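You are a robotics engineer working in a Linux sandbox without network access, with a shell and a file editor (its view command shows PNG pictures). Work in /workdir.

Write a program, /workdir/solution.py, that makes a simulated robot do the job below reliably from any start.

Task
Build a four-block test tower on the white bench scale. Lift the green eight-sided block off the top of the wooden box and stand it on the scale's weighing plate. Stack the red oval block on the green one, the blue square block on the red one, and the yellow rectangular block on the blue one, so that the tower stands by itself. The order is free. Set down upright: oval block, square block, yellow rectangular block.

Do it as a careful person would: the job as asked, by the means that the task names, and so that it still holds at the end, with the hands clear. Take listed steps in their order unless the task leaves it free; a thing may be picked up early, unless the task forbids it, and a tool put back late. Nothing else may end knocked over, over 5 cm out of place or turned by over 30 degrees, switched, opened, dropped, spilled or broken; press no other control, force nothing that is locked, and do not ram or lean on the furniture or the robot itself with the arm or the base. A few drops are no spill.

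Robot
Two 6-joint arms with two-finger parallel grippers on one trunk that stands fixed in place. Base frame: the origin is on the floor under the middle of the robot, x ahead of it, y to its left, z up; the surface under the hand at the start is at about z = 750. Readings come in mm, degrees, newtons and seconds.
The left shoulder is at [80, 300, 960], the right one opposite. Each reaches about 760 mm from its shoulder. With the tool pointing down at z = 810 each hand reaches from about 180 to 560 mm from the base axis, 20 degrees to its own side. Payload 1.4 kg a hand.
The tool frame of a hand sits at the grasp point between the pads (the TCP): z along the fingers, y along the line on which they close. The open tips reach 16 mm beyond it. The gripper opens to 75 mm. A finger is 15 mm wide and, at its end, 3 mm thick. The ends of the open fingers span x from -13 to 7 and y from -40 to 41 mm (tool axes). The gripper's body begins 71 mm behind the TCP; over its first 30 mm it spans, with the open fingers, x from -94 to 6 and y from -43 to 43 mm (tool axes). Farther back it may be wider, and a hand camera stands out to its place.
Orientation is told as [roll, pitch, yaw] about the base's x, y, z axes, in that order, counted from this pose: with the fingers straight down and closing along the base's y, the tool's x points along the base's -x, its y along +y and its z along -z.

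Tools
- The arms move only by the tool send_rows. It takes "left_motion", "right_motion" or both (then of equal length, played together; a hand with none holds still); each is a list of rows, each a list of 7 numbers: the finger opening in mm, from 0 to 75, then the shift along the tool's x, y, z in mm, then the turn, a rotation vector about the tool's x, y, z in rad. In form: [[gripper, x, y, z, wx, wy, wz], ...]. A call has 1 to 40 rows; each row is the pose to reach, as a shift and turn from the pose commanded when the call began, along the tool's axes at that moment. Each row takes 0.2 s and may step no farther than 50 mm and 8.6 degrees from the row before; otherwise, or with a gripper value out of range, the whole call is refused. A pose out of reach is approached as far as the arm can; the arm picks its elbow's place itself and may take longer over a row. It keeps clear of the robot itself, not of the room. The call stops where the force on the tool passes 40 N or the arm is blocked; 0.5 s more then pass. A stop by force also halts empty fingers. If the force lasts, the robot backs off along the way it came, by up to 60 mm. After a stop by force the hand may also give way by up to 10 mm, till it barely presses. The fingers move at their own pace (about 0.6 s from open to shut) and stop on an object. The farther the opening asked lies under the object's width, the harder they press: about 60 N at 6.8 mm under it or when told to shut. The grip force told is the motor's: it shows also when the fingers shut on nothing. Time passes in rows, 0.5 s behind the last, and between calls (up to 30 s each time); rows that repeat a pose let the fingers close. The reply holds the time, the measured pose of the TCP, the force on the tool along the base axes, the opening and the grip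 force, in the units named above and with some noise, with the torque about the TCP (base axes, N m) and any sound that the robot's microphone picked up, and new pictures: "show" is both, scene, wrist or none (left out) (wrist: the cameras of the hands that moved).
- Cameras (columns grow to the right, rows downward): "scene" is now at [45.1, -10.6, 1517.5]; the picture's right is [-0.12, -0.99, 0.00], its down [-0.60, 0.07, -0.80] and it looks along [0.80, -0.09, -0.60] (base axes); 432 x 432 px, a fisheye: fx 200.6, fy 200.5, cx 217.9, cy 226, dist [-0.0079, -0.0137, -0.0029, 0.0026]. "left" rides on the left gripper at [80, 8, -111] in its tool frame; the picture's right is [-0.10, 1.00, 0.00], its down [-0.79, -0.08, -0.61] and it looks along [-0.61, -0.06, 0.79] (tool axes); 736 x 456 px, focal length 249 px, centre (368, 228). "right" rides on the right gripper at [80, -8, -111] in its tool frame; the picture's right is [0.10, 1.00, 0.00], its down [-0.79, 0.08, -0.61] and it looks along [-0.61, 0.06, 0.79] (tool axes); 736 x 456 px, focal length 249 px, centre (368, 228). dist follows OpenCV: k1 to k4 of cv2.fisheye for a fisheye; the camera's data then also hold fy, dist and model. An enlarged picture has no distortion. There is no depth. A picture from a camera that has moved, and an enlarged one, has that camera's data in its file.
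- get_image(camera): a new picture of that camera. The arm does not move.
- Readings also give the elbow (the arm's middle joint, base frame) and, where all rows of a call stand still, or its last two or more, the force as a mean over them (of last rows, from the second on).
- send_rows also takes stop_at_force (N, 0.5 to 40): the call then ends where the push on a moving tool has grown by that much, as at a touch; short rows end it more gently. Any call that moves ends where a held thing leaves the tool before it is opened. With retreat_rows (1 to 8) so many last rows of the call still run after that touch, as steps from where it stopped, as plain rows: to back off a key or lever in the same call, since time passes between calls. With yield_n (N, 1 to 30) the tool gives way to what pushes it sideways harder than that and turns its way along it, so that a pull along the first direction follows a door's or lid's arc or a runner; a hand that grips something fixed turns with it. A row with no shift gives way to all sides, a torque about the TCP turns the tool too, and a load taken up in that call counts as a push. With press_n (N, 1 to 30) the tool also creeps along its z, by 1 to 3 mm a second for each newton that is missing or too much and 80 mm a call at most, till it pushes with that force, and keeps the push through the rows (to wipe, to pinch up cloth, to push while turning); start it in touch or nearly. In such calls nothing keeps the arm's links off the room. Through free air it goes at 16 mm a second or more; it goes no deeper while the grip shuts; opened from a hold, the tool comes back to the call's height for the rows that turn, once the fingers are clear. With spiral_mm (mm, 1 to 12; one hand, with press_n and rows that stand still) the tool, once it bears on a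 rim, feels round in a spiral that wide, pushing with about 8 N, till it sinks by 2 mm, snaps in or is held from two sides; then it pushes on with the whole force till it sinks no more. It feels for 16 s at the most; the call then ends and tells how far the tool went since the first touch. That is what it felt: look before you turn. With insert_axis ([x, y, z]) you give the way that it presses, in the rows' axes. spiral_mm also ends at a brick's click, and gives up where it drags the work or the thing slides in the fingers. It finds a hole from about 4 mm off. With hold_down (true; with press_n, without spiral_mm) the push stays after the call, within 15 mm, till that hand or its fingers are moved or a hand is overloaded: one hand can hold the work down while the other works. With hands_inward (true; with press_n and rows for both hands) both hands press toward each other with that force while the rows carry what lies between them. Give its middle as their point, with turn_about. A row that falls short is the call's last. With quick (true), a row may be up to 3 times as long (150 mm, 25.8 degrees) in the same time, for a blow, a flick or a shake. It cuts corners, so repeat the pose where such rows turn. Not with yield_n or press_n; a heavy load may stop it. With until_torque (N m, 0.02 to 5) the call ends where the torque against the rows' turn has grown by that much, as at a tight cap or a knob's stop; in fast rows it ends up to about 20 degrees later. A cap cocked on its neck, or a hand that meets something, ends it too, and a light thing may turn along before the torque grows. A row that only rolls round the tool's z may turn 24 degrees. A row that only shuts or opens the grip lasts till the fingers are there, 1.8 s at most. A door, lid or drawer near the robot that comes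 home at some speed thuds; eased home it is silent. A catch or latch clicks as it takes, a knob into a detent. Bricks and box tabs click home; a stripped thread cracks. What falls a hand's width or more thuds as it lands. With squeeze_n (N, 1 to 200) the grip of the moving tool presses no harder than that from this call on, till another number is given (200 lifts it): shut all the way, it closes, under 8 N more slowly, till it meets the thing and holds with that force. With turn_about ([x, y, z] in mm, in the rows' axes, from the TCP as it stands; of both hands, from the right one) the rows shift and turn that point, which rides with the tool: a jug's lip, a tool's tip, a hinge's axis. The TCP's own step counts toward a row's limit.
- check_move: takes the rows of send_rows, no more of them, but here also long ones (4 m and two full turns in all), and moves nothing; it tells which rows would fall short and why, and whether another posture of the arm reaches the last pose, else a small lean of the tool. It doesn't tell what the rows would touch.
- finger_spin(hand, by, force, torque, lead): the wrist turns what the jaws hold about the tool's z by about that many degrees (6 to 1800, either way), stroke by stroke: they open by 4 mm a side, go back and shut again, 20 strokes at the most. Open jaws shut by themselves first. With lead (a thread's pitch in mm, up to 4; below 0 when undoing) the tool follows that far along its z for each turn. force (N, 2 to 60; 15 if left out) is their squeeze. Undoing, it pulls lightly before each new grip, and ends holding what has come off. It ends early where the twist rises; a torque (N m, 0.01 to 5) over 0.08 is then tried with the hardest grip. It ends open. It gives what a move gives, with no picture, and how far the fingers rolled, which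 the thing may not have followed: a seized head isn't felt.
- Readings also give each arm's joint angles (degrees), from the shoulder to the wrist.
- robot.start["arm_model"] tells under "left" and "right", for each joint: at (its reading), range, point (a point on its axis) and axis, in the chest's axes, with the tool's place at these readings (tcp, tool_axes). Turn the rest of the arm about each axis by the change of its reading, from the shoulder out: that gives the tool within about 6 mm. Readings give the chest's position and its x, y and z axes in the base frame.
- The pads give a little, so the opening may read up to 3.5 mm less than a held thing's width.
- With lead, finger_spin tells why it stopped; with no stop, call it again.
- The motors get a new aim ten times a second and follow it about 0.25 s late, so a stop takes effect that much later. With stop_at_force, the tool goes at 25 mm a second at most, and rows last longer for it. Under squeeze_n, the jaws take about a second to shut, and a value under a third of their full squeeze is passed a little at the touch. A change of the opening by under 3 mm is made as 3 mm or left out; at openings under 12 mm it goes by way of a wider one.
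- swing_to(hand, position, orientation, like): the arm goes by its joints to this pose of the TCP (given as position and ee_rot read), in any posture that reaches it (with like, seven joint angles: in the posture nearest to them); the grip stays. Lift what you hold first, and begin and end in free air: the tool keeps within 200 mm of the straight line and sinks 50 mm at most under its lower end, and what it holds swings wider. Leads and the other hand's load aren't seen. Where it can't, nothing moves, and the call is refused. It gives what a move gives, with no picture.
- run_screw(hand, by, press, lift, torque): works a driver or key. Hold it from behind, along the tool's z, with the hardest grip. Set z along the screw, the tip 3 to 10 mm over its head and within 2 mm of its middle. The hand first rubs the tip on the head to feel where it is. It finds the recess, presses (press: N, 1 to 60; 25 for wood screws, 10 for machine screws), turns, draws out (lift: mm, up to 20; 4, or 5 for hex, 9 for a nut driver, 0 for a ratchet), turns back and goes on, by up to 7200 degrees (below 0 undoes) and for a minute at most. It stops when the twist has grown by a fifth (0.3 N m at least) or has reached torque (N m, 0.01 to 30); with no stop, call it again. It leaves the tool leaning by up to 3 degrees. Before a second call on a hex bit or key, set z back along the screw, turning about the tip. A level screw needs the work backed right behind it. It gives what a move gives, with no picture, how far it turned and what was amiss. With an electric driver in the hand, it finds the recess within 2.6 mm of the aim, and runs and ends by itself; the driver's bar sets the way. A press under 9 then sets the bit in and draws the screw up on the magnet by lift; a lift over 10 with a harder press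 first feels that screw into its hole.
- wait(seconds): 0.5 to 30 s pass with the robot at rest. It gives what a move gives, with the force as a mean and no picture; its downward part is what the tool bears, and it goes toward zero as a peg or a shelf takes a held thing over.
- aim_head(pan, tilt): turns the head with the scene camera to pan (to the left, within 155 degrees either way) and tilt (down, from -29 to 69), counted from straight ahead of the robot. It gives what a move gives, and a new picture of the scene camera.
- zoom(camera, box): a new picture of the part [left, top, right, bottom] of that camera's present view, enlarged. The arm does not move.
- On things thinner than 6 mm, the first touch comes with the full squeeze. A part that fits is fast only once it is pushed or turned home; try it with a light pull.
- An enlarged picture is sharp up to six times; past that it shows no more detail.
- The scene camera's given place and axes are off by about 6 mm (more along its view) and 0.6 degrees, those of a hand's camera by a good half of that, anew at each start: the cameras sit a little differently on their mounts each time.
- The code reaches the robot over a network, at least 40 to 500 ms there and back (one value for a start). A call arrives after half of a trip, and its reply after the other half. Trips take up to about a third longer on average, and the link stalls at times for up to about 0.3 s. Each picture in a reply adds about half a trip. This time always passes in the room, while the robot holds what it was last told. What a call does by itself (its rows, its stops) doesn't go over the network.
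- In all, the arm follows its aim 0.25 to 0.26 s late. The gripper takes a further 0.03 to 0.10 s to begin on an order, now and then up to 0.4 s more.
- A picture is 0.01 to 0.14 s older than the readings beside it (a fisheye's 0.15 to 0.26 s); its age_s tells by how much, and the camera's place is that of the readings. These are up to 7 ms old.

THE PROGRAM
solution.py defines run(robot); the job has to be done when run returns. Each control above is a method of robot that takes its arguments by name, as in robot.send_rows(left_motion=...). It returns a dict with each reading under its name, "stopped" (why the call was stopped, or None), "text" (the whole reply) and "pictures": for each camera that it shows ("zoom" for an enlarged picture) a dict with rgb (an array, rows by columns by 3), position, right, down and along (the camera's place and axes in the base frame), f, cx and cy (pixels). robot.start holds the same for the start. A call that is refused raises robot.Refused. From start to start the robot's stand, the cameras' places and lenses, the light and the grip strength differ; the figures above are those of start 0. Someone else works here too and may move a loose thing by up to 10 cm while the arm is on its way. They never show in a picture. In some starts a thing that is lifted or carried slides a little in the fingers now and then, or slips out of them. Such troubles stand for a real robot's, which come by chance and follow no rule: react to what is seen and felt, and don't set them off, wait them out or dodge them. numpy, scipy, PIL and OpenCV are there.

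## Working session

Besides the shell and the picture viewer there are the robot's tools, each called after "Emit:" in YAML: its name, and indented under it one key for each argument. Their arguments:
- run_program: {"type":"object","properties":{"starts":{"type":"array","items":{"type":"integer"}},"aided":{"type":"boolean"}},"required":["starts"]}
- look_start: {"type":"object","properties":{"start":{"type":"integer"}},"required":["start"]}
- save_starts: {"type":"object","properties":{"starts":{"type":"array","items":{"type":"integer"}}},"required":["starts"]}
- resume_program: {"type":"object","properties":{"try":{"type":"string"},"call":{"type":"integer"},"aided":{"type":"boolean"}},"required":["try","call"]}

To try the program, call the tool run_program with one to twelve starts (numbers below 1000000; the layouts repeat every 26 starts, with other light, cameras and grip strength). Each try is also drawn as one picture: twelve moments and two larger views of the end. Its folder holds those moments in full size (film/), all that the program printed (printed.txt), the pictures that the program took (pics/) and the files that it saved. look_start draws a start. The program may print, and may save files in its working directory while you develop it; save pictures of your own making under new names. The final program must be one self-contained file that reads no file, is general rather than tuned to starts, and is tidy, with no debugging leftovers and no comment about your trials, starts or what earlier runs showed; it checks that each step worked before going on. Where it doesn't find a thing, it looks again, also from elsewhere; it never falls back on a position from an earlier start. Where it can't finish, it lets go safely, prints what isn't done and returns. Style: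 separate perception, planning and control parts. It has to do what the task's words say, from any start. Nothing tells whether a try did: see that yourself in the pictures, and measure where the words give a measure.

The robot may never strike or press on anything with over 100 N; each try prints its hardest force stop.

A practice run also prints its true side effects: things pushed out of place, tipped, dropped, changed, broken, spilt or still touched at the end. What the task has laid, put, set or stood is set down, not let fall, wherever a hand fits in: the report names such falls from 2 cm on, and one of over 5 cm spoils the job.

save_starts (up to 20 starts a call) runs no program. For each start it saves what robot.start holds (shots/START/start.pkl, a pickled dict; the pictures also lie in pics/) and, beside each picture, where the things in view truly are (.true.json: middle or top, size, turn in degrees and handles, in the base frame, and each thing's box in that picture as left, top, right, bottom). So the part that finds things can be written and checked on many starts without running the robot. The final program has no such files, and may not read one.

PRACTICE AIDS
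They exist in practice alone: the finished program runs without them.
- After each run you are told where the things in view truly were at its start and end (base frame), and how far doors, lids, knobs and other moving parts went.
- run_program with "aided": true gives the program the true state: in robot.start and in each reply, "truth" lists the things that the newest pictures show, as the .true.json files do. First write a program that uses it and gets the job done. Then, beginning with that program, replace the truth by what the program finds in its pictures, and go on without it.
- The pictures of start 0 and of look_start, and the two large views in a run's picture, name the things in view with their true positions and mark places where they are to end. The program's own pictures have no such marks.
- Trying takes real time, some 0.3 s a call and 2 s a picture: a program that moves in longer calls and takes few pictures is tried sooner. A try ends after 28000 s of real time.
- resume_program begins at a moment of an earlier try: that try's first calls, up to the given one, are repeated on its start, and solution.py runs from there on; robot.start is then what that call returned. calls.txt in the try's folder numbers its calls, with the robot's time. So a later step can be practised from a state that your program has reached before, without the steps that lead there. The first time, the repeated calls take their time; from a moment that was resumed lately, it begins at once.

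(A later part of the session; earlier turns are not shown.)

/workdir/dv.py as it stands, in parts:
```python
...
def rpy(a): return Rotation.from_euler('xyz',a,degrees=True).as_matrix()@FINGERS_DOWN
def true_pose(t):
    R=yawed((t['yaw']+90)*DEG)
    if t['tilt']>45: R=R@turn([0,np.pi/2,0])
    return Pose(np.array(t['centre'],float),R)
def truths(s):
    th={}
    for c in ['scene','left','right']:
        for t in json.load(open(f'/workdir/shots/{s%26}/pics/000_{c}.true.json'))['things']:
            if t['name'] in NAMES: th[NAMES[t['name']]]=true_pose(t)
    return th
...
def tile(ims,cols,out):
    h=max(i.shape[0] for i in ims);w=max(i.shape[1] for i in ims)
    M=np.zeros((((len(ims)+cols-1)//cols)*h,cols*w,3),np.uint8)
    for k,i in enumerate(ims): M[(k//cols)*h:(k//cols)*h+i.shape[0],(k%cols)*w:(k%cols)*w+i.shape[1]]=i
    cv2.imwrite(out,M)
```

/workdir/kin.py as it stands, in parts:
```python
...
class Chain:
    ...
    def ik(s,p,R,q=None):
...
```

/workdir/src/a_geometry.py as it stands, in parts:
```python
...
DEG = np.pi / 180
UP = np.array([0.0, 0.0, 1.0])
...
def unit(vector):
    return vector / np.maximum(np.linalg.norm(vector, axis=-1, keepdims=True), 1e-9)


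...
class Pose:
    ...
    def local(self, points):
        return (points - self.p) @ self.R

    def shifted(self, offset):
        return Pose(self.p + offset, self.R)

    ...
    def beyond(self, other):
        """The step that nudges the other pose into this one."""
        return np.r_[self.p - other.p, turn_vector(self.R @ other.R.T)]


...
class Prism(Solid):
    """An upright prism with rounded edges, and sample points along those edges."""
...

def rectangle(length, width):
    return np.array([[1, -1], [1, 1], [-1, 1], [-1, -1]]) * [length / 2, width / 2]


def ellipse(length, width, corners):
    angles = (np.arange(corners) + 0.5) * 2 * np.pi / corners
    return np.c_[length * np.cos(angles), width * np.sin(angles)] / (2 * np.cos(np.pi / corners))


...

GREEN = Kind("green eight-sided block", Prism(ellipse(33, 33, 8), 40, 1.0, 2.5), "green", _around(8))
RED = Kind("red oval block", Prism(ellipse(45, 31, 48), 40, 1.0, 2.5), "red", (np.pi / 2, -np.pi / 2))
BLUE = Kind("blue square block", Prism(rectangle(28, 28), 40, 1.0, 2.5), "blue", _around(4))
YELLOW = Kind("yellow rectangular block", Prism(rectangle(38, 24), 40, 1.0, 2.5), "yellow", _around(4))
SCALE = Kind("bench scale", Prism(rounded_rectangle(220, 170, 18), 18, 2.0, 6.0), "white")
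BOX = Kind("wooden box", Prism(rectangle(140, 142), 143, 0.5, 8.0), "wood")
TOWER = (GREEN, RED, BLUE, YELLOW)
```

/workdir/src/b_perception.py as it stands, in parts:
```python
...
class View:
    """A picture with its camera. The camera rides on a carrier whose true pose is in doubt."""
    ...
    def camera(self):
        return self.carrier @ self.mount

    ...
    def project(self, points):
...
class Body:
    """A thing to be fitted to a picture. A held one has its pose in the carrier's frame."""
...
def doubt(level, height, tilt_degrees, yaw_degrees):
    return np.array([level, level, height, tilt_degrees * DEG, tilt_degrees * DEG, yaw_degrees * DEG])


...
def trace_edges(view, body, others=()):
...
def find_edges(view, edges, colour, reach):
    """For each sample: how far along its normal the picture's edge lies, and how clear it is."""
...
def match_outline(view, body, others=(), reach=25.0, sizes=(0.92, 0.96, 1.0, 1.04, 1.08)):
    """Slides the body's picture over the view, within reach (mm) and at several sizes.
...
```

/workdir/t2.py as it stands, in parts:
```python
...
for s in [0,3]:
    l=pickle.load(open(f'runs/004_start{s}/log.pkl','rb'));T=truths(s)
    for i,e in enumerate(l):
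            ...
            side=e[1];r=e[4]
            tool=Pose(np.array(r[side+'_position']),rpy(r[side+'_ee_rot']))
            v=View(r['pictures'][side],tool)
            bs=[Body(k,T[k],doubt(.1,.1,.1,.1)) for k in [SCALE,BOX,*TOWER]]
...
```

View /workdir/pics/m1.png

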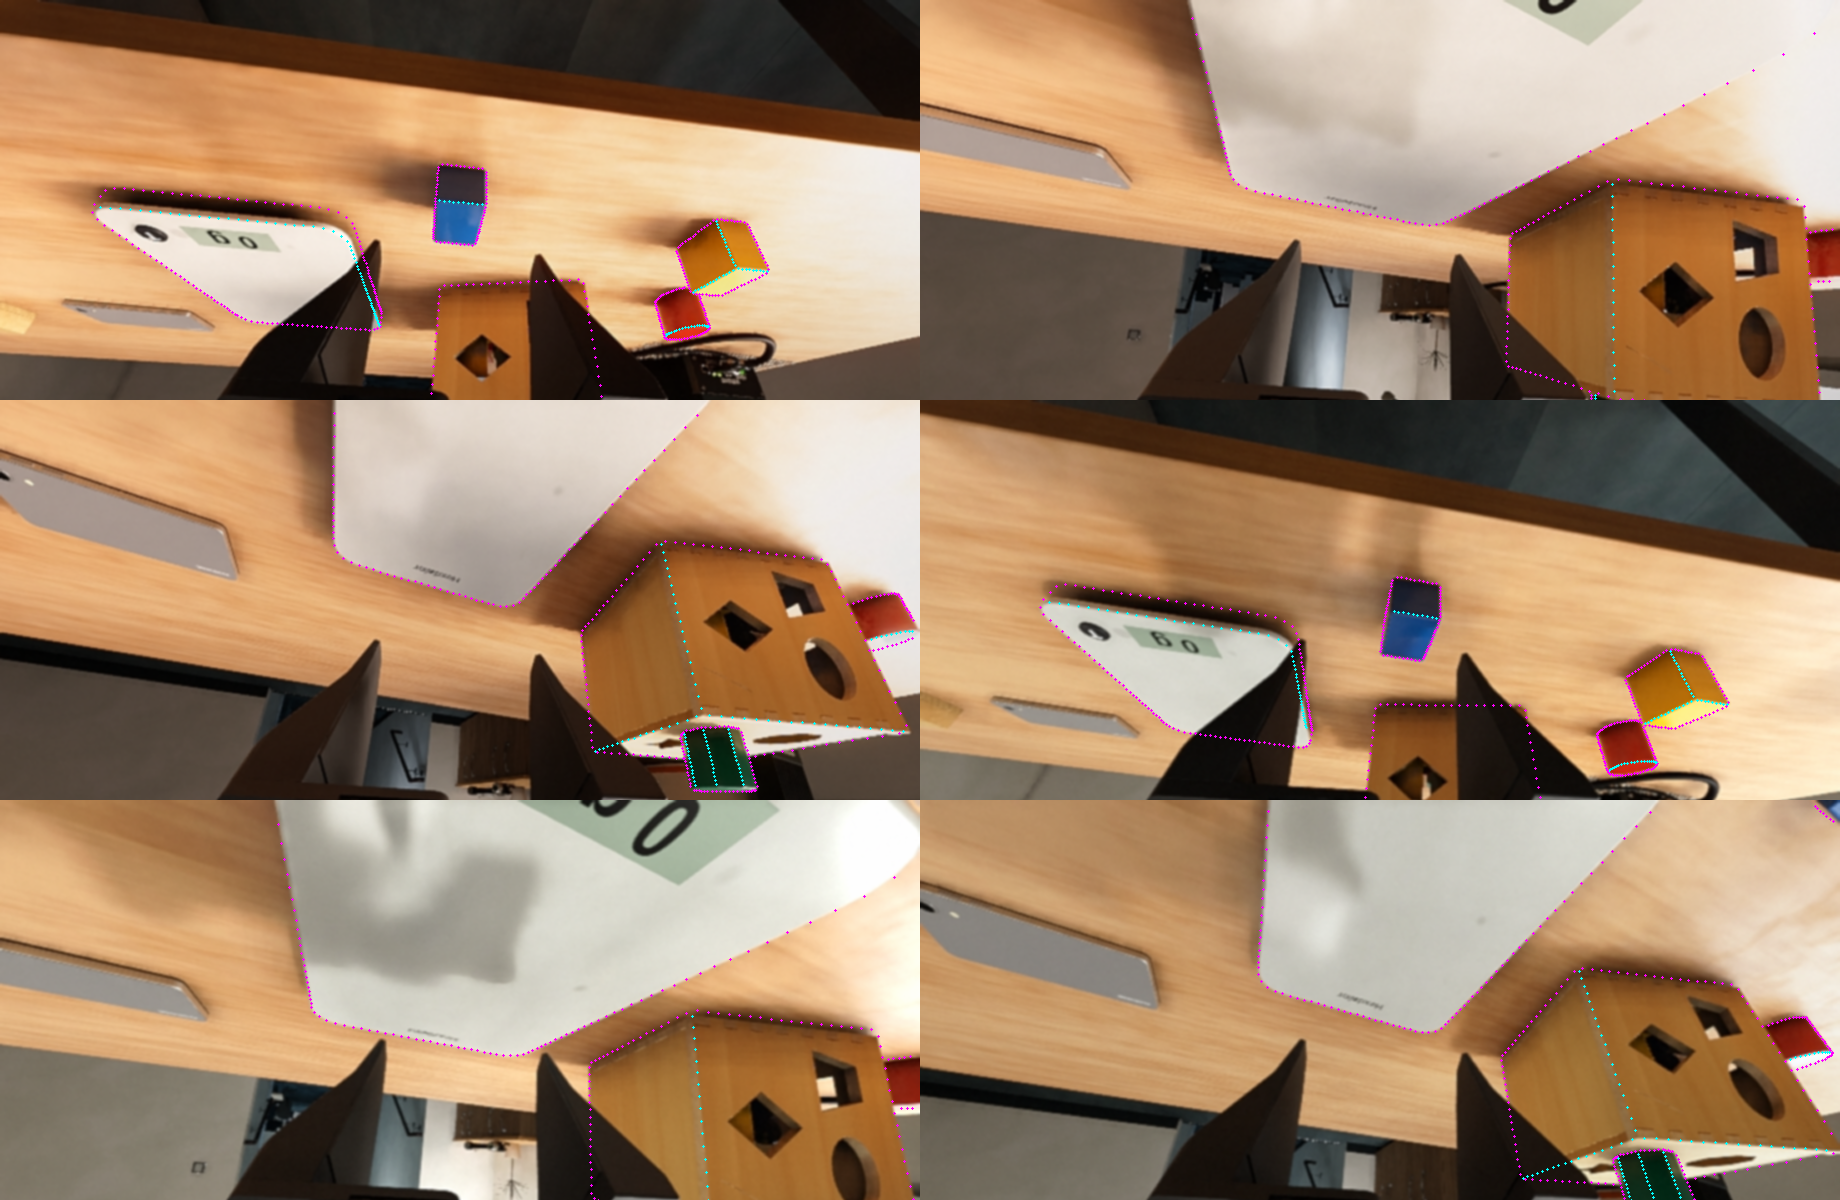

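```bash
cd /workdir; sed -i 's/SCALE = Kind("bench scale", Prism(rounded_rectangle(220, 170, 18), 18, 2.0, 6.0), "white")/SCALE = Kind("bench scale", Prism(rounded_rectangle(220, 170, 18), 5, 1.5, 6.0), "white")/' src/a_geometry.py
python3 - <<'E'
import re
s=open('dv.py').read()
s=s.replace("    return Pose(np.array(t['centre'],float),R)","    return Pose(np.array(t['centre'],float)+(UP*6.5 if t['name']=='bench scale' else 0),R)")
open('dv.py','w').write(s)
E
cat > t3.py <<'E'
from dv import *
from scipy.optimize import least_squares
K={'oval':RED,'rectangle':YELLOW,'square':BLUE,'octagon':GREEN}
data={k:[] for k in K.values()};ims=[]
for s in [0,1,2,3,5,6]:
    l=pickle.load(open(f'runs/004_start{s}/log.pkl','rb'));T=truths(s)
    for i,e in enumerate(l):
        if e[0] in K:
            k=K[e[0]];side=e[1];r=e[4]
            tool=Pose(np.array(r[side+'_position']),rpy(r[side+'_ee_rot']))
            z=View(l[i+1][4]['pictures']['zoom'],tool)
            b=Body(k,T[k],doubt(.1,.1,.1,.1))
            sc,d=match_outline(z,b);z.carrier=z.carrier.shifted(-d)
            fit(z,[b],doubt(15,15,4,4),expected=tool,reaches=(3,3,2,2,1.2,.8,.6,.6))
            v=View(r['pictures'][side],tool);v.carrier=z.carrier
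            bs=[Body(kk,T[kk],doubt(.05,.05,.05,.05)) for kk in [SCALE,BOX,*TOWER]]
            fit(v,bs,doubt(15,15,4,4),expected=tool,reaches=(8,8,5,5,3,2,2,1.2,.8,.6,.6))
            ray=unit(T[k].p-v.camera.p)
            pz=z.carrier.local(T[k].p);pv=v.carrier.local(T[k].p)
            print(s,e[0],'range diff %.1f'%((pz-pv)@v.carrier.R.T@ray),'rot diff',z.carrier.beyond(v.carrier)[3:]/DEG,'wide',v.carrier.beyond(tool)[:3],v.carrier.beyond(tool)[3:]/DEG)
            data[k].append((z,T[k]))
            if s==5:
                u=z.project(b.pose.p).astype(int)
                ims.append(cv2.resize(l[i+1][4]['pictures']['zoom']['rgb'][max(0,u[1]-130):u[1]+130,u[0]-90:u[0]+90,::-1],None,fx=2.3,fy=2.3,interpolation=cv2.INTER_CUBIC))
tile(ims,4,'pics/m1.png')
# shape from silhouettes, free pose
def mk(k,x):
    L,W,r=x
    o={GREEN:lambda:ellipse(L,L,8),RED:lambda:ellipse(L,W,48),BLUE:lambda:rectangle(L,L),YELLOW:lambda:rectangle(L,W)}[k]()
    return replace(k,shape=Prism(o,40,r,2.5))
for k,x0 in [(GREEN,(33,33)),(RED,(45,31)),(BLUE,(28,28)),(YELLOW,(38,24))]:
    res=[]
    for dL in (-.5,0,.5):
      for dW in ((-.5,0,.5) if k in(RED,YELLOW) else (0,)):
        for r in (.5,1,1.5,2):
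            kk=mk(k,(x0[0]+dL,x0[1]+dW,r));g=[]
            for z,p in data[k]:
                c=z.carrier;b=Body(kk,p,doubt(.1,.1,.1,.1));fit(z,[b],doubt(50,50,20,20),reaches=(1,.8,.6))
                e=trace_edges(z,b);gap,cl=find_edges(z,e,k.colour,3);g+=list(np.minimum(abs(gap[e.outline]),1.5));z.carrier=c
            res.append((round(np.mean(g),3),x0[0]+dL,x0[1]+dW,r))
    print(k.name,[tuple(map(float,x)) for x in sorted(res)[:5]])
E
python3 t3.py
```

```text
0 oval range diff 0.3 rot diff [-0.28 -1.14 -0.34] wide [-1.7  -2.93  3.69] [ 0.51 -0.21  1.76]
0 rectangle range diff 5.8 rot diff [-0.02 -0.07  0.02] wide [-0.34 -1.59  2.67] [ 0.39 -0.73  1.87]
0 square range diff 2.3 rot diff [ 0.15  0.85 -0.25] wide [-5.15 -2.43 -1.24] [-0.64 -0.24  1.21]
0 octagon range diff 2.3 rot diff [-0.7   0.44  2.22] wide [-4.55 -3.25 -2.43] [-0.69 -0.24  0.99]
1 oval range diff 0.3 rot diff [-0.22 -0.33  0.  ] wide [ 1.38 -0.34  7.69] [-2.09 -3.88  1.41]
1 rectangle range diff 2.6 rot diff [ 0.15  0.55 -0.33] wide [ 2.31 -3.58  5.1 ] [-2.94 -3.85  1.51]
1 square range diff 1.2 rot diff [ 0.3  -0.15 -0.03] wide [-12.58   0.49  -1.32] [0.19 0.92 0.27]
1 octagon range diff 2.4 rot diff [-0.9   0.35  2.15] wide [-9.73 -5.57 -3.94] [ 0.23 -0.12  0.73]
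2 oval range diff 0.6 rot diff [ 0.57 -0.62  1.52] wide [-0.23 -3.71  1.61] [ 0.37 -3.25 -3.33]
2 rectangle range diff 0.5 rot diff [0.52 1.24 0.13] wide [-1.2  -5.68  0.31] [-0.24 -4.01 -2.9 ]
2 square range diff 2.4 rot diff [-0.1   0.35 -0.49] wide [-0.56  3.24 -0.08] [ 2.38 -0.74  1.67]
2 octagon range diff 2.3 rot diff [-1.47  0.93  2.6 ] wide [-1.5   4.63  5.06] [ 1.63 -2.21  1.76]
3 oval range diff 2.3 rot diff [-0.05 -1.34  0.5 ] wide [ 1.13  2.7  -5.31] [ 0.21  0.66 -1.75]
3 rectangle range diff 2.9 rot diff [-0.38  0.27  0.42] wide [ 1.03  2.77 -4.53] [ 0.4   0.29 -1.65]
3 square range diff 2.3 rot diff [-1.99 -0.3  -1.9 ] wide [  0.38 -20.04  -5.33] [-3.75  4.34  2.29]
3 octagon range diff 2.4 rot diff [-1.18  0.27 -1.11] wide [  1.96 -13.56 -15.29] [-2.85  4.28  2.  ]
5 oval range diff 1.9 rot diff [-0.05 -1.61  0.35] wide [ 2.25  0.48 -4.89] [ 0.34  3.47 -1.25]
5 rectangle range diff 3.1 rot diff [-0.4  -0.32  0.38] wide [ 3.54  2.57 -3.51] [ 0.92  3.06 -1.24]
5 square range diff 1.5 rot diff [ 1.96 -0.16  1.13] wide [ 1.66 -6.28 -6.37] [-2.29  1.67 -0.3 ]
5 octagon range diff 2.3 rot diff [-0.83  0.43  2.02] wide [ -3.92  -2.22 -12.2 ] [-1.92  2.57 -0.17]
6 oval range diff 0.2 rot diff [ 0.4  -0.62  1.48] wide [-3.37 -5.12  8.84] [ 0.77 -3.84 -4.16]
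6 rectangle range diff 3.3 rot diff [ 0.31  0.02 -0.44] wide [-4.81 -8.43  7.61] [-0.06 -4.65 -3.8 ]
6 square range diff 2.2 rot diff [0.58 0.11 0.  ] wide [-1.47 -7.92 -5.24] [-4.19  1.38  1.99]
6 octagon range diff 2.4 rot diff [-1.06  0.46  2.08] wide [ -0.56  -3.1  -13.42] [-3.56  1.67  0.75]
green eight-sided block [(0.464, 32.5, 33.0, 2.0), (0.467, 32.5, 33.0, 1.5), (0.474, 33.0, 33.0, 0.5), (0.478, 32.5, 33.0, 1.0), (0.518, 32.5, 33.0, 0.5)]
red oval block [(0.411, 45.5, 31.0, 1.5), (0.431, 44.5, 30.5, 1.5), (0.431, 45.0, 30.5, 2.0), (0.435, 44.5, 30.5, 2.0), (0.441, 45.0, 31.0, 1.0)]
blue square block [(0.283, 28.5, 28.0, 0.5), (0.283, 28.5, 28.0, 1.0), (0.32, 28.0, 28.0, 1.5), (0.329, 28.5, 28.0, 1.5), (0.349, 28.0, 28.0, 2.0)]
yellow rectangular block [(0.43, 38.5, 24.5, 0.5), (0.433, 37.5, 23.5, 2.0), (0.434, 38.0, 24.0, 1.5), (0.434, 38.5, 24.0, 1.5), (0.435, 37.5, 24.0, 0.5)]
```

View /workdir/pics/m1.png

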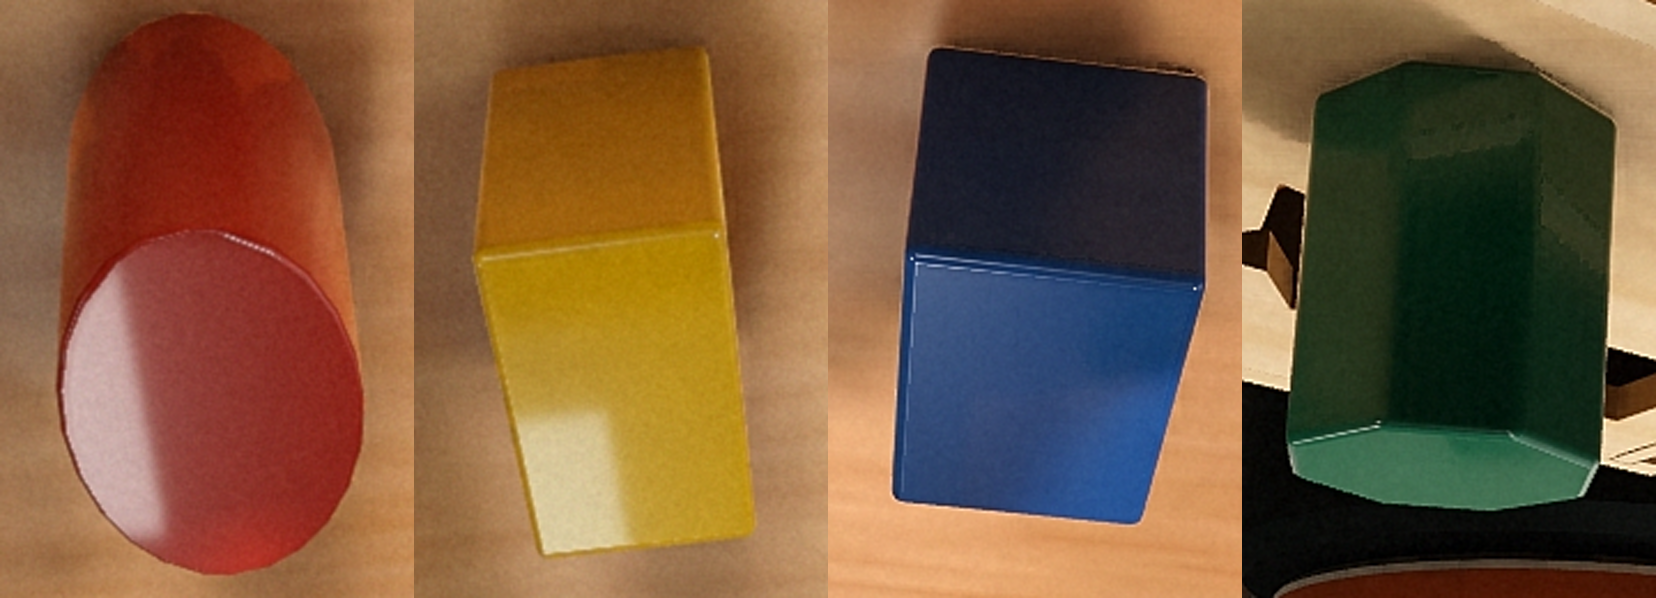

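```bash
cd /workdir; cat > t4.py <<'E'
from dv import *
K={'oval':RED,'rectangle':YELLOW,'square':BLUE,'octagon':GREEN}
data={k:[] for k in K.values()}
for s in [0,1,2,3,5,6]:
    l=pickle.load(open(f'runs/004_start{s}/log.pkl','rb'));T=truths(s)
    for i,e in enumerate(l):
        if e[0] in K:
            k=K[e[0]];side=e[1];r=e[4]
            tool=Pose(np.array(r[side+'_position']),rpy(r[side+'_ee_rot']))
            z=View(l[i+1][4]['pictures']['zoom'],tool)
            b=Body(k,T[k],doubt(.1,.1,.1,.1))
            sc,d=match_outline(z,b);z.carrier=z.carrier.shifted(-d)
            fit(z,[b],doubt(15,15,4,4),expected=tool,reaches=(3,3,2,2,1.2,.8,.6,.6))
            v=View(r['pictures'][side],tool);v.carrier=z.carrier
            bs=[Body(kk,T[kk],doubt(.05,.05,.05,.05)) for kk in [SCALE,BOX,*TOWER]]
            fit(v,bs,doubt(15,15,4,4),expected=tool,reaches=(8,8,5,5,3,2,2,1.2,.8,.6,.6))
            data[k].append((z,T[k],v.carrier,v.camera))
def el(L,W,n,ph):
    a=(np.arange(n)+ph)*2*np.pi/n;return np.c_[L/2*np.cos(a),W/2*np.sin(a)]
for k,os in [(GREEN,[ellipse(33,33,8),ellipse(32.6,32.6,8),ellipse(33.3,33.3,8)]),(RED,[ellipse(45,31,48),el(45,31,24,0),el(45,31,24,.5),el(45,31,20,0),el(45,31,28,0),el(45,31,32,0)]),(BLUE,[rectangle(28,28)]),(YELLOW,[rectangle(38,24)])]:
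    for j,o in enumerate(os):
        for r in (1.2,1.5,1.8,2.1):
            kk=replace(k,shape=Prism(o,40,r,2.5));g=[];rd=[];ro=[]
            for z,p,cw,cam in data[k]:
                z.carrier=cw;b=Body(kk,p,doubt(.1,.1,.1,.1));fit(z,[b],doubt(50,50,20,20),reaches=(2,1.2,.8,.6,.6))
                e=trace_edges(z,b);gap,cl=find_edges(z,e,k.colour,3);g+=list(np.minimum(abs(gap[e.outline]),1.5))
                rd.append((z.carrier.local(p.p)-cw.local(p.p))@cw.R.T@unit(p.p-cam.p));ro.append(z.carrier.beyond(cw)[3:]/DEG)
            print(k.colour,j,r,'res %.3f range %.1f +- %.1f'%(np.mean(g),np.mean(rd),np.std(rd)),np.mean(ro,0),np.std(ro,0))
E
python3 t4.py; python3 - <<'E'
import cv2,pickle,numpy as np
ims=[]
for s,side in [(3,'right'),(3,'left')]:
    p=pickle.load(open(f'/workdir/shots/{s}/start.pkl','rb'))['pictures'][side]
    im=cv2.resize((255*(p['rgb']/255.)**.6).astype(np.uint8)[160:456,160:590,::-1],None,fx=2,fy=2,interpolation=cv2.INTER_CUBIC)
    for x in range(200,590,50): cv2.line(im,((x-160)*2,0),((x-160)*2,600),(0,255,0),1);cv2.putText(im,str(x),((x-160)*2,12),0,.45,(255,0,0))
    for y in range(200,456,50): cv2.line(im,(0,(y-160)*2),(900,(y-160)*2),(0,255,0),1);cv2.putText(im,str(y),(0,(y-160)*2),0,.45,(255,0,0))
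    ims.append(im)
cv2.imwrite('/workdir/pics/m1.png',np.hstack(ims))
E
```

```text
green 0 1.2 res 0.533 range 2.1 +- 0.2 [-1.14  0.64  2.65] [0.22 0.16 0.86]
green 0 1.5 res 0.602 range 1.4 +- 0.3 [-1.15  0.61  2.72] [0.26 0.17 1.04]
green 0 1.8 res 0.664 range 0.6 +- 0.3 [-1.15  0.6   2.8 ] [0.25 0.15 1.08]
green 0 2.1 res 0.694 range -0.3 +- 0.3 [-1.07  0.59  2.71] [0.2  0.17 1.12]
green 1 1.2 res 0.466 range 1.0 +- 0.3 [-1.12  0.57  2.84] [0.24 0.28 0.89]
green 1 1.5 res 0.476 range 0.4 +- 0.3 [-1.17  0.61  2.78] [0.22 0.26 0.87]
green 1 1.8 res 0.487 range -0.2 +- 0.3 [-1.19  0.59  2.7 ] [0.21 0.25 0.85]
green 1 2.1 res 0.529 range -1.0 +- 0.3 [-1.2   0.54  2.64] [0.24 0.23 0.85]
green 2 1.2 res 0.669 range 2.7 +- 0.3 [-1.18  0.71  2.49] [0.36 0.09 0.75]
green 2 1.5 res 0.756 range 1.9 +- 0.3 [-1.01  0.75  2.81] [0.26 0.13 0.93]
green 2 1.8 res 0.752 range 1.1 +- 0.3 [-0.83  0.92  2.93] [0.25 0.2  1.18]
green 2 2.1 res 0.726 range 0.2 +- 0.3 [-0.79  0.75  2.72] [0.22 0.25 1.31]
red 0 1.2 res 0.445 range 0.5 +- 0.8 [ 0.01 -1.12  0.44] [0.29 0.25 0.41]
red 0 1.5 res 0.458 range -0.1 +- 0.8 [ 0.04 -1.17  0.52] [0.28 0.25 0.4 ]
red 0 1.8 res 0.493 range -0.8 +- 0.9 [ 0.1  -1.08  0.67] [0.32 0.23 0.47]
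red 0 2.1 res 0.547 range -1.6 +- 0.8 [ 0.23 -0.85  0.92] [0.4  0.24 0.63]
red 1 1.2 res 0.444 range -0.1 +- 0.8 [ 0.02 -1.26  0.4 ] [0.35 0.32 0.58]
red 1 1.5 res 0.452 range -0.8 +- 0.8 [-0.02 -1.4   0.43] [0.23 0.18 0.29]
red 1 1.8 res 0.498 range -1.5 +- 0.9 [ 0.07 -1.18  0.64] [0.3  0.23 0.44]
red 1 2.1 res 0.542 range -2.0 +- 1.0 [ 0.05 -1.3   0.64] [0.24 0.17 0.39]
red 2 1.2 res 0.420 range -0.3 +- 0.7 [-0.05 -1.3   0.25] [0.19 0.3  0.23]
red 2 1.5 res 0.455 range -1.0 +- 0.8 [-0.02 -1.43  0.34] [0.21 0.19 0.3 ]
red 2 1.8 res 0.505 range -1.6 +- 0.9 [-0.  -1.4  0.4] [0.23 0.21 0.36]
red 2 2.1 res 0.573 range -2.2 +- 1.0 [ 0.   -1.35  0.36] [0.26 0.24 0.43]
red 3 1.2 res 0.487 range -0.6 +- 0.8 [ 0.06 -1.04  0.56] [0.41 0.4  0.7 ]
red 3 1.5 res 0.481 range -1.3 +- 0.9 [ 0.08 -0.91  0.65] [0.32 0.27 0.46]
red 3 1.8 res 0.509 range -2.1 +- 0.9 [ 0.16 -0.93  0.99] [0.3  0.32 0.39]
red 3 2.1 res 0.558 range -2.9 +- 0.9 [ 0.27 -0.78  1.18] [0.35 0.31 0.54]
red 4 1.2 res 0.441 range 0.1 +- 0.8 [-0.07 -1.49  0.24] [0.21 0.25 0.4 ]
red 4 1.5 res 0.453 range -0.6 +- 0.9 [-0.03 -1.48  0.35] [0.21 0.22 0.39]
red 4 1.8 res 0.491 range -1.2 +- 0.9 [ 0.01 -1.44  0.48] [0.22 0.2  0.39]
red 4 2.1 res 0.541 range -1.9 +- 1.0 [ 0.03 -1.36  0.55] [0.24 0.2  0.44]
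red 5 1.2 res 0.469 range 0.2 +- 0.7 [-0.07 -1.41  0.32] [0.22 0.32 0.32]
red 5 1.5 res 0.491 range -0.5 +- 0.8 [-0.03 -1.26  0.4 ] [0.24 0.28 0.44]
red 5 1.8 res 0.511 range -1.2 +- 0.9 [ 0.06 -1.18  0.75] [0.28 0.34 0.46]
red 5 2.1 res 0.550 range -1.8 +- 1.0 [ 0.11 -1.16  0.86] [0.31 0.34 0.52]
blue 0 1.2 res 0.288 range 1.4 +- 0.5 [ 0.21  0.18 -0.17] [0.13 0.36 0.13]
blue 0 1.5 res 0.248 range 0.5 +- 0.5 [ 0.33  0.19 -0.14] [0.24 0.37 0.11]
blue 0 1.8 res 0.266 range -0.3 +- 0.5 [ 0.3   0.21 -0.15] [0.21 0.38 0.1 ]
blue 0 2.1 res 0.313 range -1.1 +- 0.5 [ 0.28  0.24 -0.17] [0.21 0.39 0.12]
yellow 0 1.2 res 0.441 range 3.2 +- 1.9 [0.02 0.08 0.07] [0.28 0.51 0.37]
yellow 0 1.5 res 0.427 range 2.9 +- 2.2 [ 0.03 -0.02  0.05] [0.25 0.57 0.36]
yellow 0 1.8 res 0.432 range 2.5 +- 2.4 [ 0.05 -0.08  0.06] [0.22 0.57 0.36]
yellow 0 2.1 res 0.433 range 2.0 +- 2.6 [ 0.08 -0.2   0.07] [0.2  0.47 0.37]
```

View /workdir/pics/m1.png

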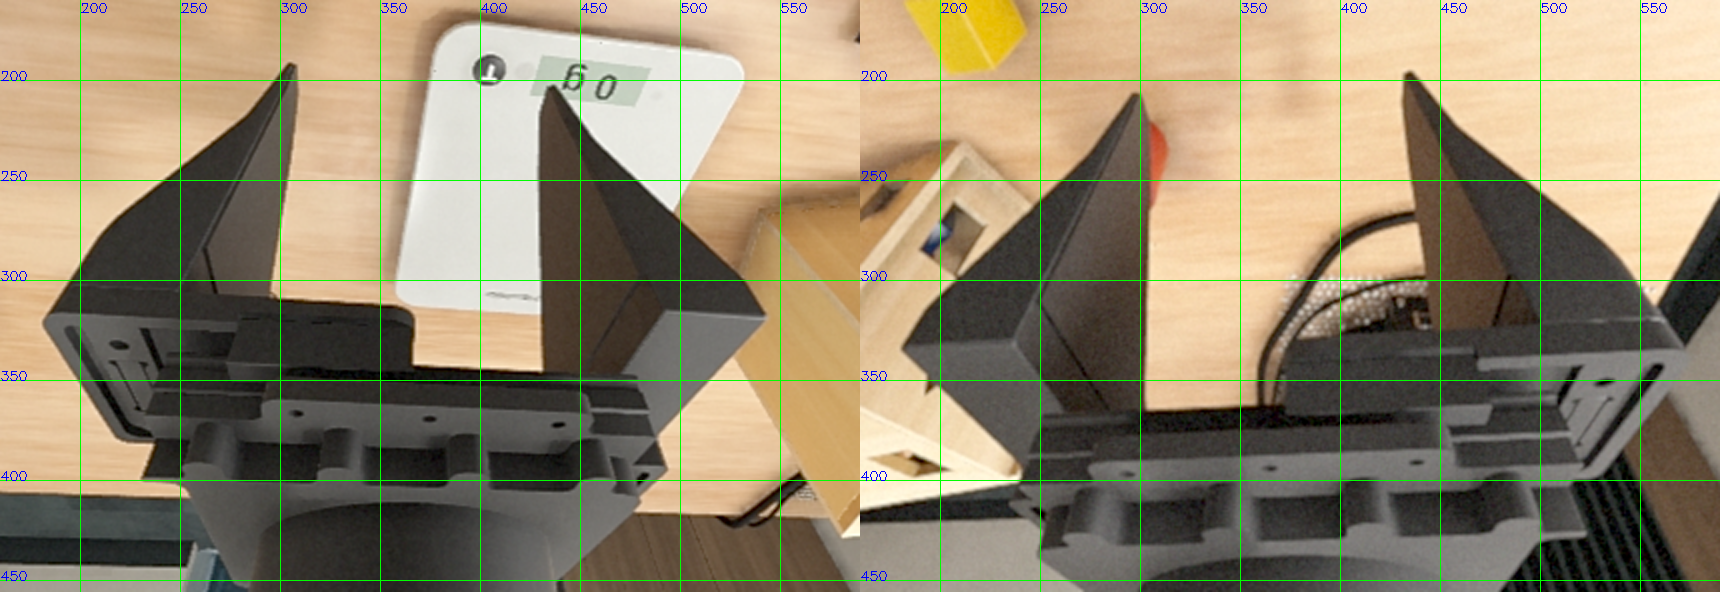

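```bash
cd /workdir; cat > t5.py <<'E'
from dv import *
res={'left':[],'right':[]};acc={'left':[],'right':[]}
for s in range(40):
    st=pickle.load(open(f'shots/{s}/start.pkl','rb'))
    for side in res:
        tool=Pose(np.array(st[side+'_position']),rpy(st[side+'_ee_rot']))
        v=View(st['pictures'][side],tool);v.carrier=Pose()
        if s<2: print(side,v.mount.p,v.mount.R.T.round(3).ravel(),v.focal)
        g=v.rgb.max(-1);tips=[]
        for y in (-39,39):
            u=v.project(np.array([4.,y,16])).astype(int)
            w=g[u[1]-25:u[1]+25,u[0]-25:u[0]+25]
            m=(w<0.5*(np.percentile(w,5)+np.percentile(w,80))).astype(np.uint8)
            n,lab,stt,_=cv2.connectedComponentsWithStats(m)
            k=1+np.argmax(stt[1:,4]);ys,xs=np.nonzero(lab==k);t=ys.min()
            tips.append([xs[ys<t+2].mean()+u[0]-25,t+u[1]-25])
        res[side].append(((np.array(tips)-v.centre)/v.focal*249.3).ravel())
        acc[side].append(v)
for side in res:
    a=np.array(res[side]);print(side,np.median(a,0),a.std(0),'sep',np.percentile(a[:,2]-a[:,0],[0,10,50,90,100]),'u',np.percentile(a[:,0],[0,10,50,90,100]),'v',np.percentile(a[:,1],[0,10,50,90,100]))
    print([round(float(v.focal[0])) for v in acc[side]])
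    print(np.std([v.mount.p for v in acc[side]],0))
    print('start3',a[3])
v=acc['right'][3]
def ony(px,y):
    r=v.ray(np.array(px,float));e=v.camera.p;return e+r*(y-e[1])/r[1]
for px in [(436,203),(431,220),(431,260),(431,345),(478,279),(492,315),(463,346)]: print(px,ony(px,37.5))
for px in [(306,192),(308,215),(297,300),(262,284),(250,305)]: print(px,ony(px,-37.5))
for y in (50,55,60,65): print(y,ony((541,318),y),ony((181,320),-y),ony((215,273),-y+5),ony((461,237),y-12))
E
python3 t5.py
```

```text
left [  80.8     8.22 -111.06] [-0.1   0.99 -0.   -0.79 -0.08 -0.61 -0.61 -0.06  0.79] [249.3 249.3]
right [  79.92   -8.57 -111.35] [ 0.1   0.99 -0.   -0.79  0.08 -0.61 -0.61  0.06  0.79] [249.3 249.3]
left [  81.03    7.24 -111.23] [-0.1   0.99 -0.   -0.79 -0.07 -0.61 -0.61 -0.06  0.79] [249.3 249.3]
right [  79.87   -7.74 -111.13] [ 0.1   0.99  0.   -0.79  0.08 -0.61 -0.61  0.06  0.79] [249.3 249.3]
left [-65.58 -24.5   68.   -35.5 ] [3.7  3.02 3.98 3.39] sep [126.49 129.75 134.14 137.21 142.  ] u [-74.   -71.5  -65.58 -61.75 -59.28] v [-30.5 -28.5 -24.5 -20.5 -18.5]
[249, 249, 249, 249, 249, 249, 249, 249, 249, 249, 249, 249, 249, 249, 249, 249, 249, 249, 249, 249, 249, 249, 249, 249, 249, 249, 249, 249, 249, 249, 249, 249, 249, 249, 249, 249, 249, 249, 249, 249]
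[0.47 0.42 0.31]
start3 [-70.17 -21.5   67.   -31.5 ]
right [-67.25 -35.5   66.98 -25.5 ] [3.68 3.52 6.35 7.73] sep [112.5  128.31 135.07 139.45 144.73] u [-76.23 -71.51 -67.25 -62.5  -60.36] v [-45.5 -39.6 -35.5 -31.4 -28.5]
[249, 249, 249, 249, 249, 249, 249, 249, 249, 249, 249, 249, 249, 249, 249, 249, 249, 249, 249, 249, 249, 249, 249, 249, 249, 249, 249, 249, 249, 249, 249, 249, 249, 249, 249, 249, 249, 249, 249, 249]
[0.48 0.42 0.16]
start3 [-62.77 -35.5   68.5  -25.5 ]
(436, 203) [10.16 37.5   7.3 ]
(431, 220) [-1.29 37.5   6.86]
(431, 260) [-15.83  37.5  -11.47]
(431, 345) [-43.26  37.5  -46.06]
(478, 279) [ 16.71  37.5  -53.06]
(492, 315) [ 15.68  37.5  -66.59]
(463, 346) [ -9.09  37.5  -63.83]
(306, 192) [  2.01 -37.5   21.  ]
(308, 215) [-16.17 -37.5   22.7 ]
(297, 300) [-48.45 -37.5  -19.95]
(262, 284) [  8.6  -37.5  -54.75]
(250, 305) [ 10.76 -37.5  -64.78]
50 [ 19.28  50.   -69.11] [ 17.55 -50.   -74.92] [ 23.73 -45.   -63.9 ] [ 17.21  38.   -30.63]
55 [ 13.97  55.   -65.44] [ 10.16 -55.   -70.64] [ 16.18 -50.   -57.58] [ 10.26  43.   -21.77]
60 [  8.65  60.   -61.77] [  2.77 -60.   -66.37] [  8.63 -55.   -51.27] [  3.32  48.   -12.9 ]
65 [  3.34  65.   -58.1 ] [ -4.62 -65.   -62.09] [  1.08 -60.   -44.95] [-3.63 53.   -4.03]
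```

```bash
cd /workdir; cat > t6.py <<'E'
from kin import *
import cv2
np.set_printoptions(suppress=True,linewidth=200,precision=2)
im=np.full((600,1800,3),255,np.uint8);cols=[(255,0,0),(0,160,0),(0,0,255),(0,0,0),(200,0,200),(0,160,200)]
for s,col in zip([0,1,2,3,5,6],cols):
    st=pickle.load(open(f'shots/{s}/start.pkl','rb'));l=pickle.load(open(f'runs/004_start{s}/log.pkl','rb'))
    C=[];M=[];D=[];mv=[];prev={}
    for tag,side,p,R,r in l:
        if p is None: continue
        c=Chain(st,side);q=np.radians(np.array(r[side+'_joint angles'])[c.use])
        qc,_=c.ik(p,R,q)
        if tag=='cyc': C.append(qc);M.append(q)
        elif tag=='dith2': D.append(np.degrees(qc-q))
        elif tag!='dith1' and side in prev:
            dq=np.degrees(qc-prev[side]);mv.append(np.where(abs(dq)>2,np.degrees(qc-q)*np.sign(dq),np.nan))
        prev[side]=qc
    C=np.degrees(C);M=np.degrees(M);M=M-C[-1];C=C-C[-1]
    print(s,'dith mean',np.mean(D,0),'sd',np.std(D,0),'lag after moves',np.nanmean(mv,0),np.nanstd(mv,0))
    for j in range(6):
        pts=np.c_[150+300*j+C[:,j]*70,300-(C[:,j]-M[:,j])*250].astype(np.int32)
        cv2.polylines(im,[pts],False,col,1)
for y in (-1,-.5,0,.5,1): cv2.line(im,(0,int(300-250*y)),(1800,int(300-250*y)),(200,200,200),1)
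cv2.imwrite('pics/m1.png',im)
E
python3 t6.py
```

```text
0 dith mean [ 0.11 -0.09 -0.13  0.11  0.07  0.05] sd [0.03 0.08 0.11 0.25 0.07 0.09] lag after moves [0.07 0.61 0.34 0.36 0.36 0.29] [0.14 0.29 0.46 0.32 0.08 0.24]
1 dith mean [ 0.01 -0.01 -0.14  0.09  0.06  0.06] sd [0.06 0.11 0.06 0.1  0.1  0.1 ] lag after moves [0.12 0.61 0.46 0.34 0.28 0.17] [0.21 0.19 0.27 0.3  0.17 0.22]
2 dith mean [-0.01  0.02 -0.07 -0.02 -0.03 -0.02] sd [0.07 0.07 0.1  0.09 0.07 0.06] lag after moves [0.24 0.57 0.33 0.34 0.43 0.33] [0.21 0.22 0.33 0.24 0.2  0.17]
3 dith mean [ 0.01 -0.   -0.01 -0.2   0.06  0.  ] sd [0.06 0.04 0.27 0.14 0.14 0.04] lag after moves [0.09 0.61 0.45 0.32 0.22 0.21] [0.33 0.29 0.46 0.27 0.09 0.32]
5 dith mean [-0.01 -0.03 -0.13  0.04  0.01  0.01] sd [0.05 0.13 0.36 0.22 0.09 0.03] lag after moves [0.28 0.64 0.52 0.25 0.31 0.32] [0.17 0.21 0.27 0.27 0.2  0.26]
6 dith mean [-0.04 -0.07 -0.16  0.02 -0.04 -0.04] sd [0.06 0.06 0.08 0.09 0.1  0.02] lag after moves [0.11 0.68 0.27 0.35 0.3  0.21] [0.09 0.23 0.41 0.34 0.14 0.11]
```

View /workdir/pics/m1.png

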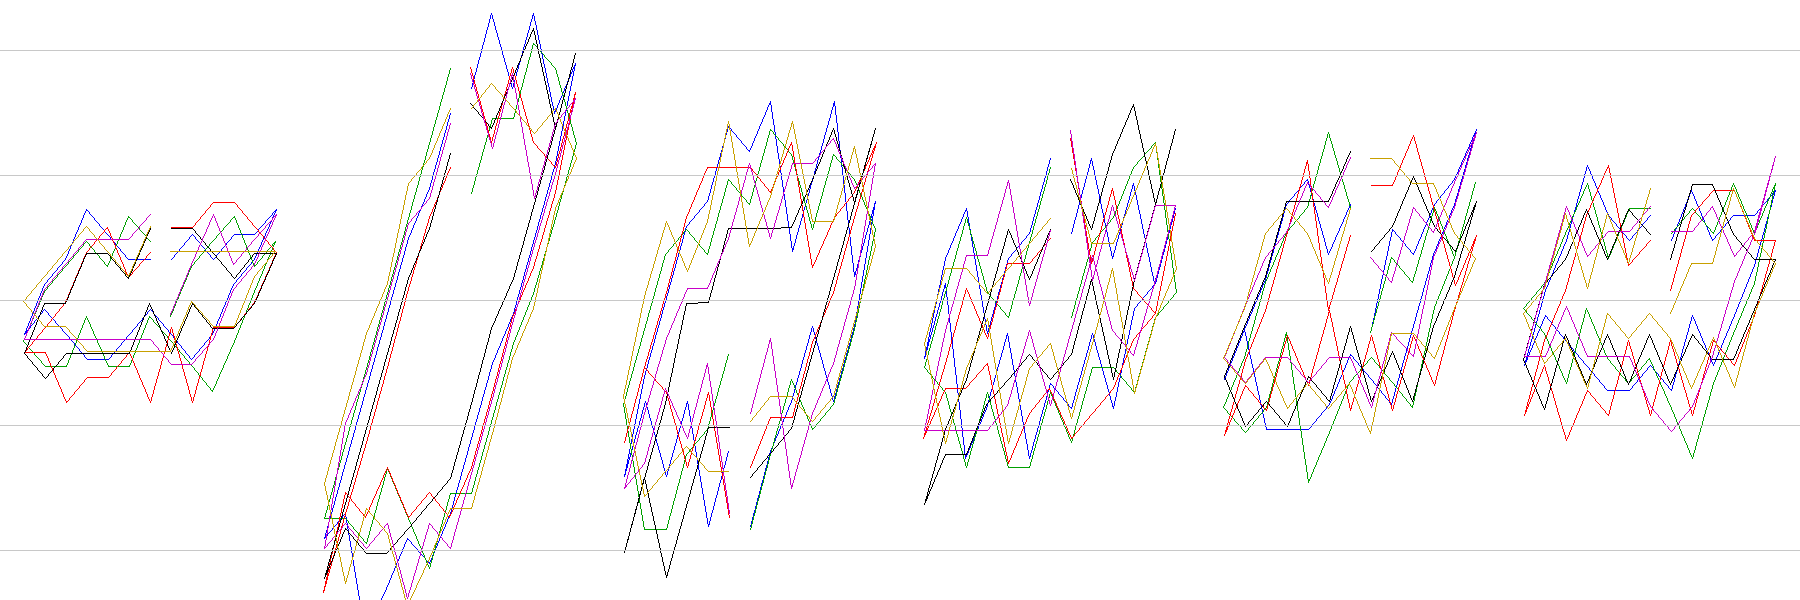

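```bash
cd /workdir; sed -i 's/Prism(ellipse(33, 33, 8), 40, 1.0, 2.5)/Prism(ellipse(32.7, 32.7, 8), 40, 1.6, 2.5)/; s/Prism(ellipse(45, 31, 48), 40, 1.0, 2.5)/Prism(ellipse(45, 31, 48), 40, 1.45, 2.5)/; s/Prism(rectangle(28, 28), 40, 1.0, 2.5)/Prism(rectangle(28, 28), 40, 1.6, 2.5)/; s/Prism(rectangle(38, 24), 40, 1.0, 2.5)/Prism(rectangle(38, 24), 40, 1.7, 2.5)/' src/a_geometry.py
cat > t7.py <<'E'
from dv import *
import kin
K={'oval':RED,'rectangle':YELLOW,'square':BLUE,'octagon':GREEN,'pan45':SCALE,'pan30':SCALE,'pan70':SCALE}
ims=[]
for s in [0,1,3,6]:
    l=pickle.load(open(f'runs/004_start{s}/log.pkl','rb'));T=truths(s);st=pickle.load(open(f'shots/{s}/start.pkl','rb'))
    for i,e in enumerate(l):
        if e[0] in K:
            k=K[e[0]];side=e[1];r=e[4];ch=kin.Chain(st,side)
            tool=Pose(np.array(r[side+'_position']),rpy(r[side+'_ee_rot']))
            v=View(r['pictures'][side],tool)
            b=Body(k,T[k],doubt(.1,.1,.1,.1))
            if e[0]=='pan70':
                if s in(0,3): ims+=[r['pictures'][side]['rgb'][:,:,::-1]]
                continue
            sc,d=match_outline(v,b);v.carrier=v.carrier.shifted(-d)
            fit(v,[b],doubt(15,15,4,4),expected=tool,reaches=(3,3,2,2,1.2,.8,.6,.6) if k is not SCALE else (10,8,5,3))
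            bs=[Body(kk,T[kk],doubt(.05,.05,.05,.05)) for kk in [SCALE,BOX,*TOWER]]
            fit(v,bs,doubt(15,15,4,4),expected=tool,reaches=(8,8,5,5,3,2,2,1.2,.8,.6,.6))
            q0,_=ch.ik(tool.p,tool.R);q1,_=ch.ik(v.carrier.p,v.carrier.R,q0)
            print(s,side,'%9s'%e[0],'q',np.degrees(q0).round(),'dq',np.degrees(q1-q0),v.carrier.beyond(tool)[:3],v.carrier.beyond(tool)[3:]/DEG)
tile(ims,2,'pics/m1.png')
E
python3 t7.py
```

```text
0 left      oval q [ 6. 46. 70. 48. 91.  6.] dq [ 0.57 -0.73  0.45  0.2   1.13  2.17] [-1.85 -2.94  3.66] [ 0.49 -0.2   1.83]
0 left rectangle q [14. 32. 95. 43. 92. 14.] dq [ 0.42 -0.77  0.58 -0.36  0.98  2.14] [-0.32 -1.59  2.6 ] [ 0.4  -0.76  1.87]
0 right    square q [ 45.  39.  88.  35. 107.  42.] dq [ 0.44 -0.88  1.88 -1.01  0.38 -0.94] [-5.07 -2.35 -1.4 ] [-0.65 -0.28  1.17]
0 right   octagon q [ 30.  44.  55.  36.  80. -10.] dq [-0.03 -1.34  2.67 -0.93 -0.21 -1.23] [-4.32 -3.15 -2.42] [-0.68 -0.19  0.99]
0 right     pan45 q [ 16.  37. 100.  -2.  91.   0.] dq [-0.18 -1.54  2.49 -1.17 -0.46 -1.15] [-6.68 -3.15  1.18] [-0.43 -0.34  0.96]
0 right     pan30 q [16. 42. 68. 39. 90.  1.] dq [-0.05 -1.25  1.7  -0.42 -0.43 -1.21] [-4.4  -1.45  1.8 ] [-0.25 -0.04  1.2 ]
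1 left      oval q [ 7. 35. 90. 39. 91.  6.] dq [-0.61 -3.71  4.66 -4.98 -1.34  1.22] [ 1.29 -0.37  7.82] [-2.09 -3.84  1.37]
1 left rectangle q [ 16.  23. 109.  38.  93.  16.] dq [-0.46 -3.51  4.   -4.94 -1.53  1.39] [ 2.3  -3.46  4.99] [-2.97 -3.81  1.49]
1 right    square q [ 50.  32.  98.  32. 109.  47.] dq [ 1.07 -1.03  1.93 -0.24 -0.47  1.08] [-12.44   0.48  -1.69] [0.23 0.79 0.23]
1 right   octagon q [33. 33. 75. 29. 82. -8.] dq [-0.1  -2.63  5.06 -2.54 -0.69 -0.5 ] [-9.48 -5.38 -3.92] [ 0.23 -0.07  0.74]
1 right     pan45 q [ 18.  29. 114.  -8.  92.   2.] dq [-0.15 -2.2   4.27 -2.87 -0.9  -0.39] [-11.75  -2.77  -0.32] [ 0.59 -0.64  0.77]
1 right     pan30 q [18. 31. 87. 32. 92.  2.] dq [-0.12 -2.73  4.08 -1.84 -0.88 -0.44] [-10.37  -2.08   1.13] [ 0.66 -0.28  0.7 ]
3 left      oval q [13. 37. 87. 41. 93. 12.] dq [-0.34  1.01 -0.5   0.05 -0.43 -2.05] [ 0.84  2.79 -5.14] [ 0.25  0.62 -1.75]
3 left rectangle q [ 24.  26. 104.  40.  94.  23.] dq [-0.29  0.73  0.09 -0.59 -0.07 -1.98] [ 1.02  2.9  -4.75] [ 0.39  0.23 -1.67]
3 right    square q [ 45.  25. 110.  26. 107.  42.] dq [-2.46  1.79 -2.15  4.76 -1.56 -4.6 ] [  0.47 -19.85  -5.53] [-3.75  4.29  2.22]
3 right   octagon q [ 28.  27.  84.  25.  78. -12.] dq [-1.77  3.87 -5.07  7.1  -2.01 -3.33] [  2.12 -13.28 -15.37] [-2.88  4.31  1.99]
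3 right     pan45 q [ 11.  26. 118.  -9.  87.  -3.] dq [-1.18  2.41 -3.22  5.55 -1.57 -2.53] [ -3.33  -7.75 -13.14] [-1.4   4.4   1.74]
3 right     pan30 q [11. 29. 90. 31. 88. -3.] dq [-1.28  3.84 -5.56  6.95 -1.54 -3.01] [-2.28 -8.95 -8.19] [-0.97  4.99  2.1 ]
6 left      oval q [19. 40. 82. 43. 95. 19.] dq [ 1.53 -4.17  5.38 -4.97  1.26 -3.11] [-3.67 -5.16  8.7 ] [ 0.77 -3.97 -4.13]
6 left rectangle q [30. 31. 97. 43. 95. 29.] dq [ 2.5  -3.96  4.53 -4.84  2.08 -1.8 ] [-4.61 -8.42  7.16] [-0.08 -4.74 -3.84]
6 right    square q [ 38.  19. 120.  21. 105.  36.] dq [ 0.21  1.91 -1.72  2.8   1.73 -2.52] [-1.37 -7.82 -5.37] [-4.19  1.35  1.93]
6 right   octagon q [ 22.  22.  90.  25.  74. -17.] dq [ 0.11  1.8  -2.16  4.3   1.26 -2.68] [ -3.18  -6.16 -10.61] [-3.64  2.01  1.26]
6 right     pan45 q [  3.  24. 120.  -9.  82.  -8.] dq [ 0.95  1.93 -1.29  2.07  2.28 -1.46] [ -3.08  -0.3  -12.66] [-2.82  2.35  0.42]
6 right     pan30 q [ 5. 27. 92. 30. 85. -9.] dq [ 0.78  2.04 -2.07  3.18  2.12 -1.85] [-4.04 -1.62 -8.64] [-2.99  2.76  1.39]
```

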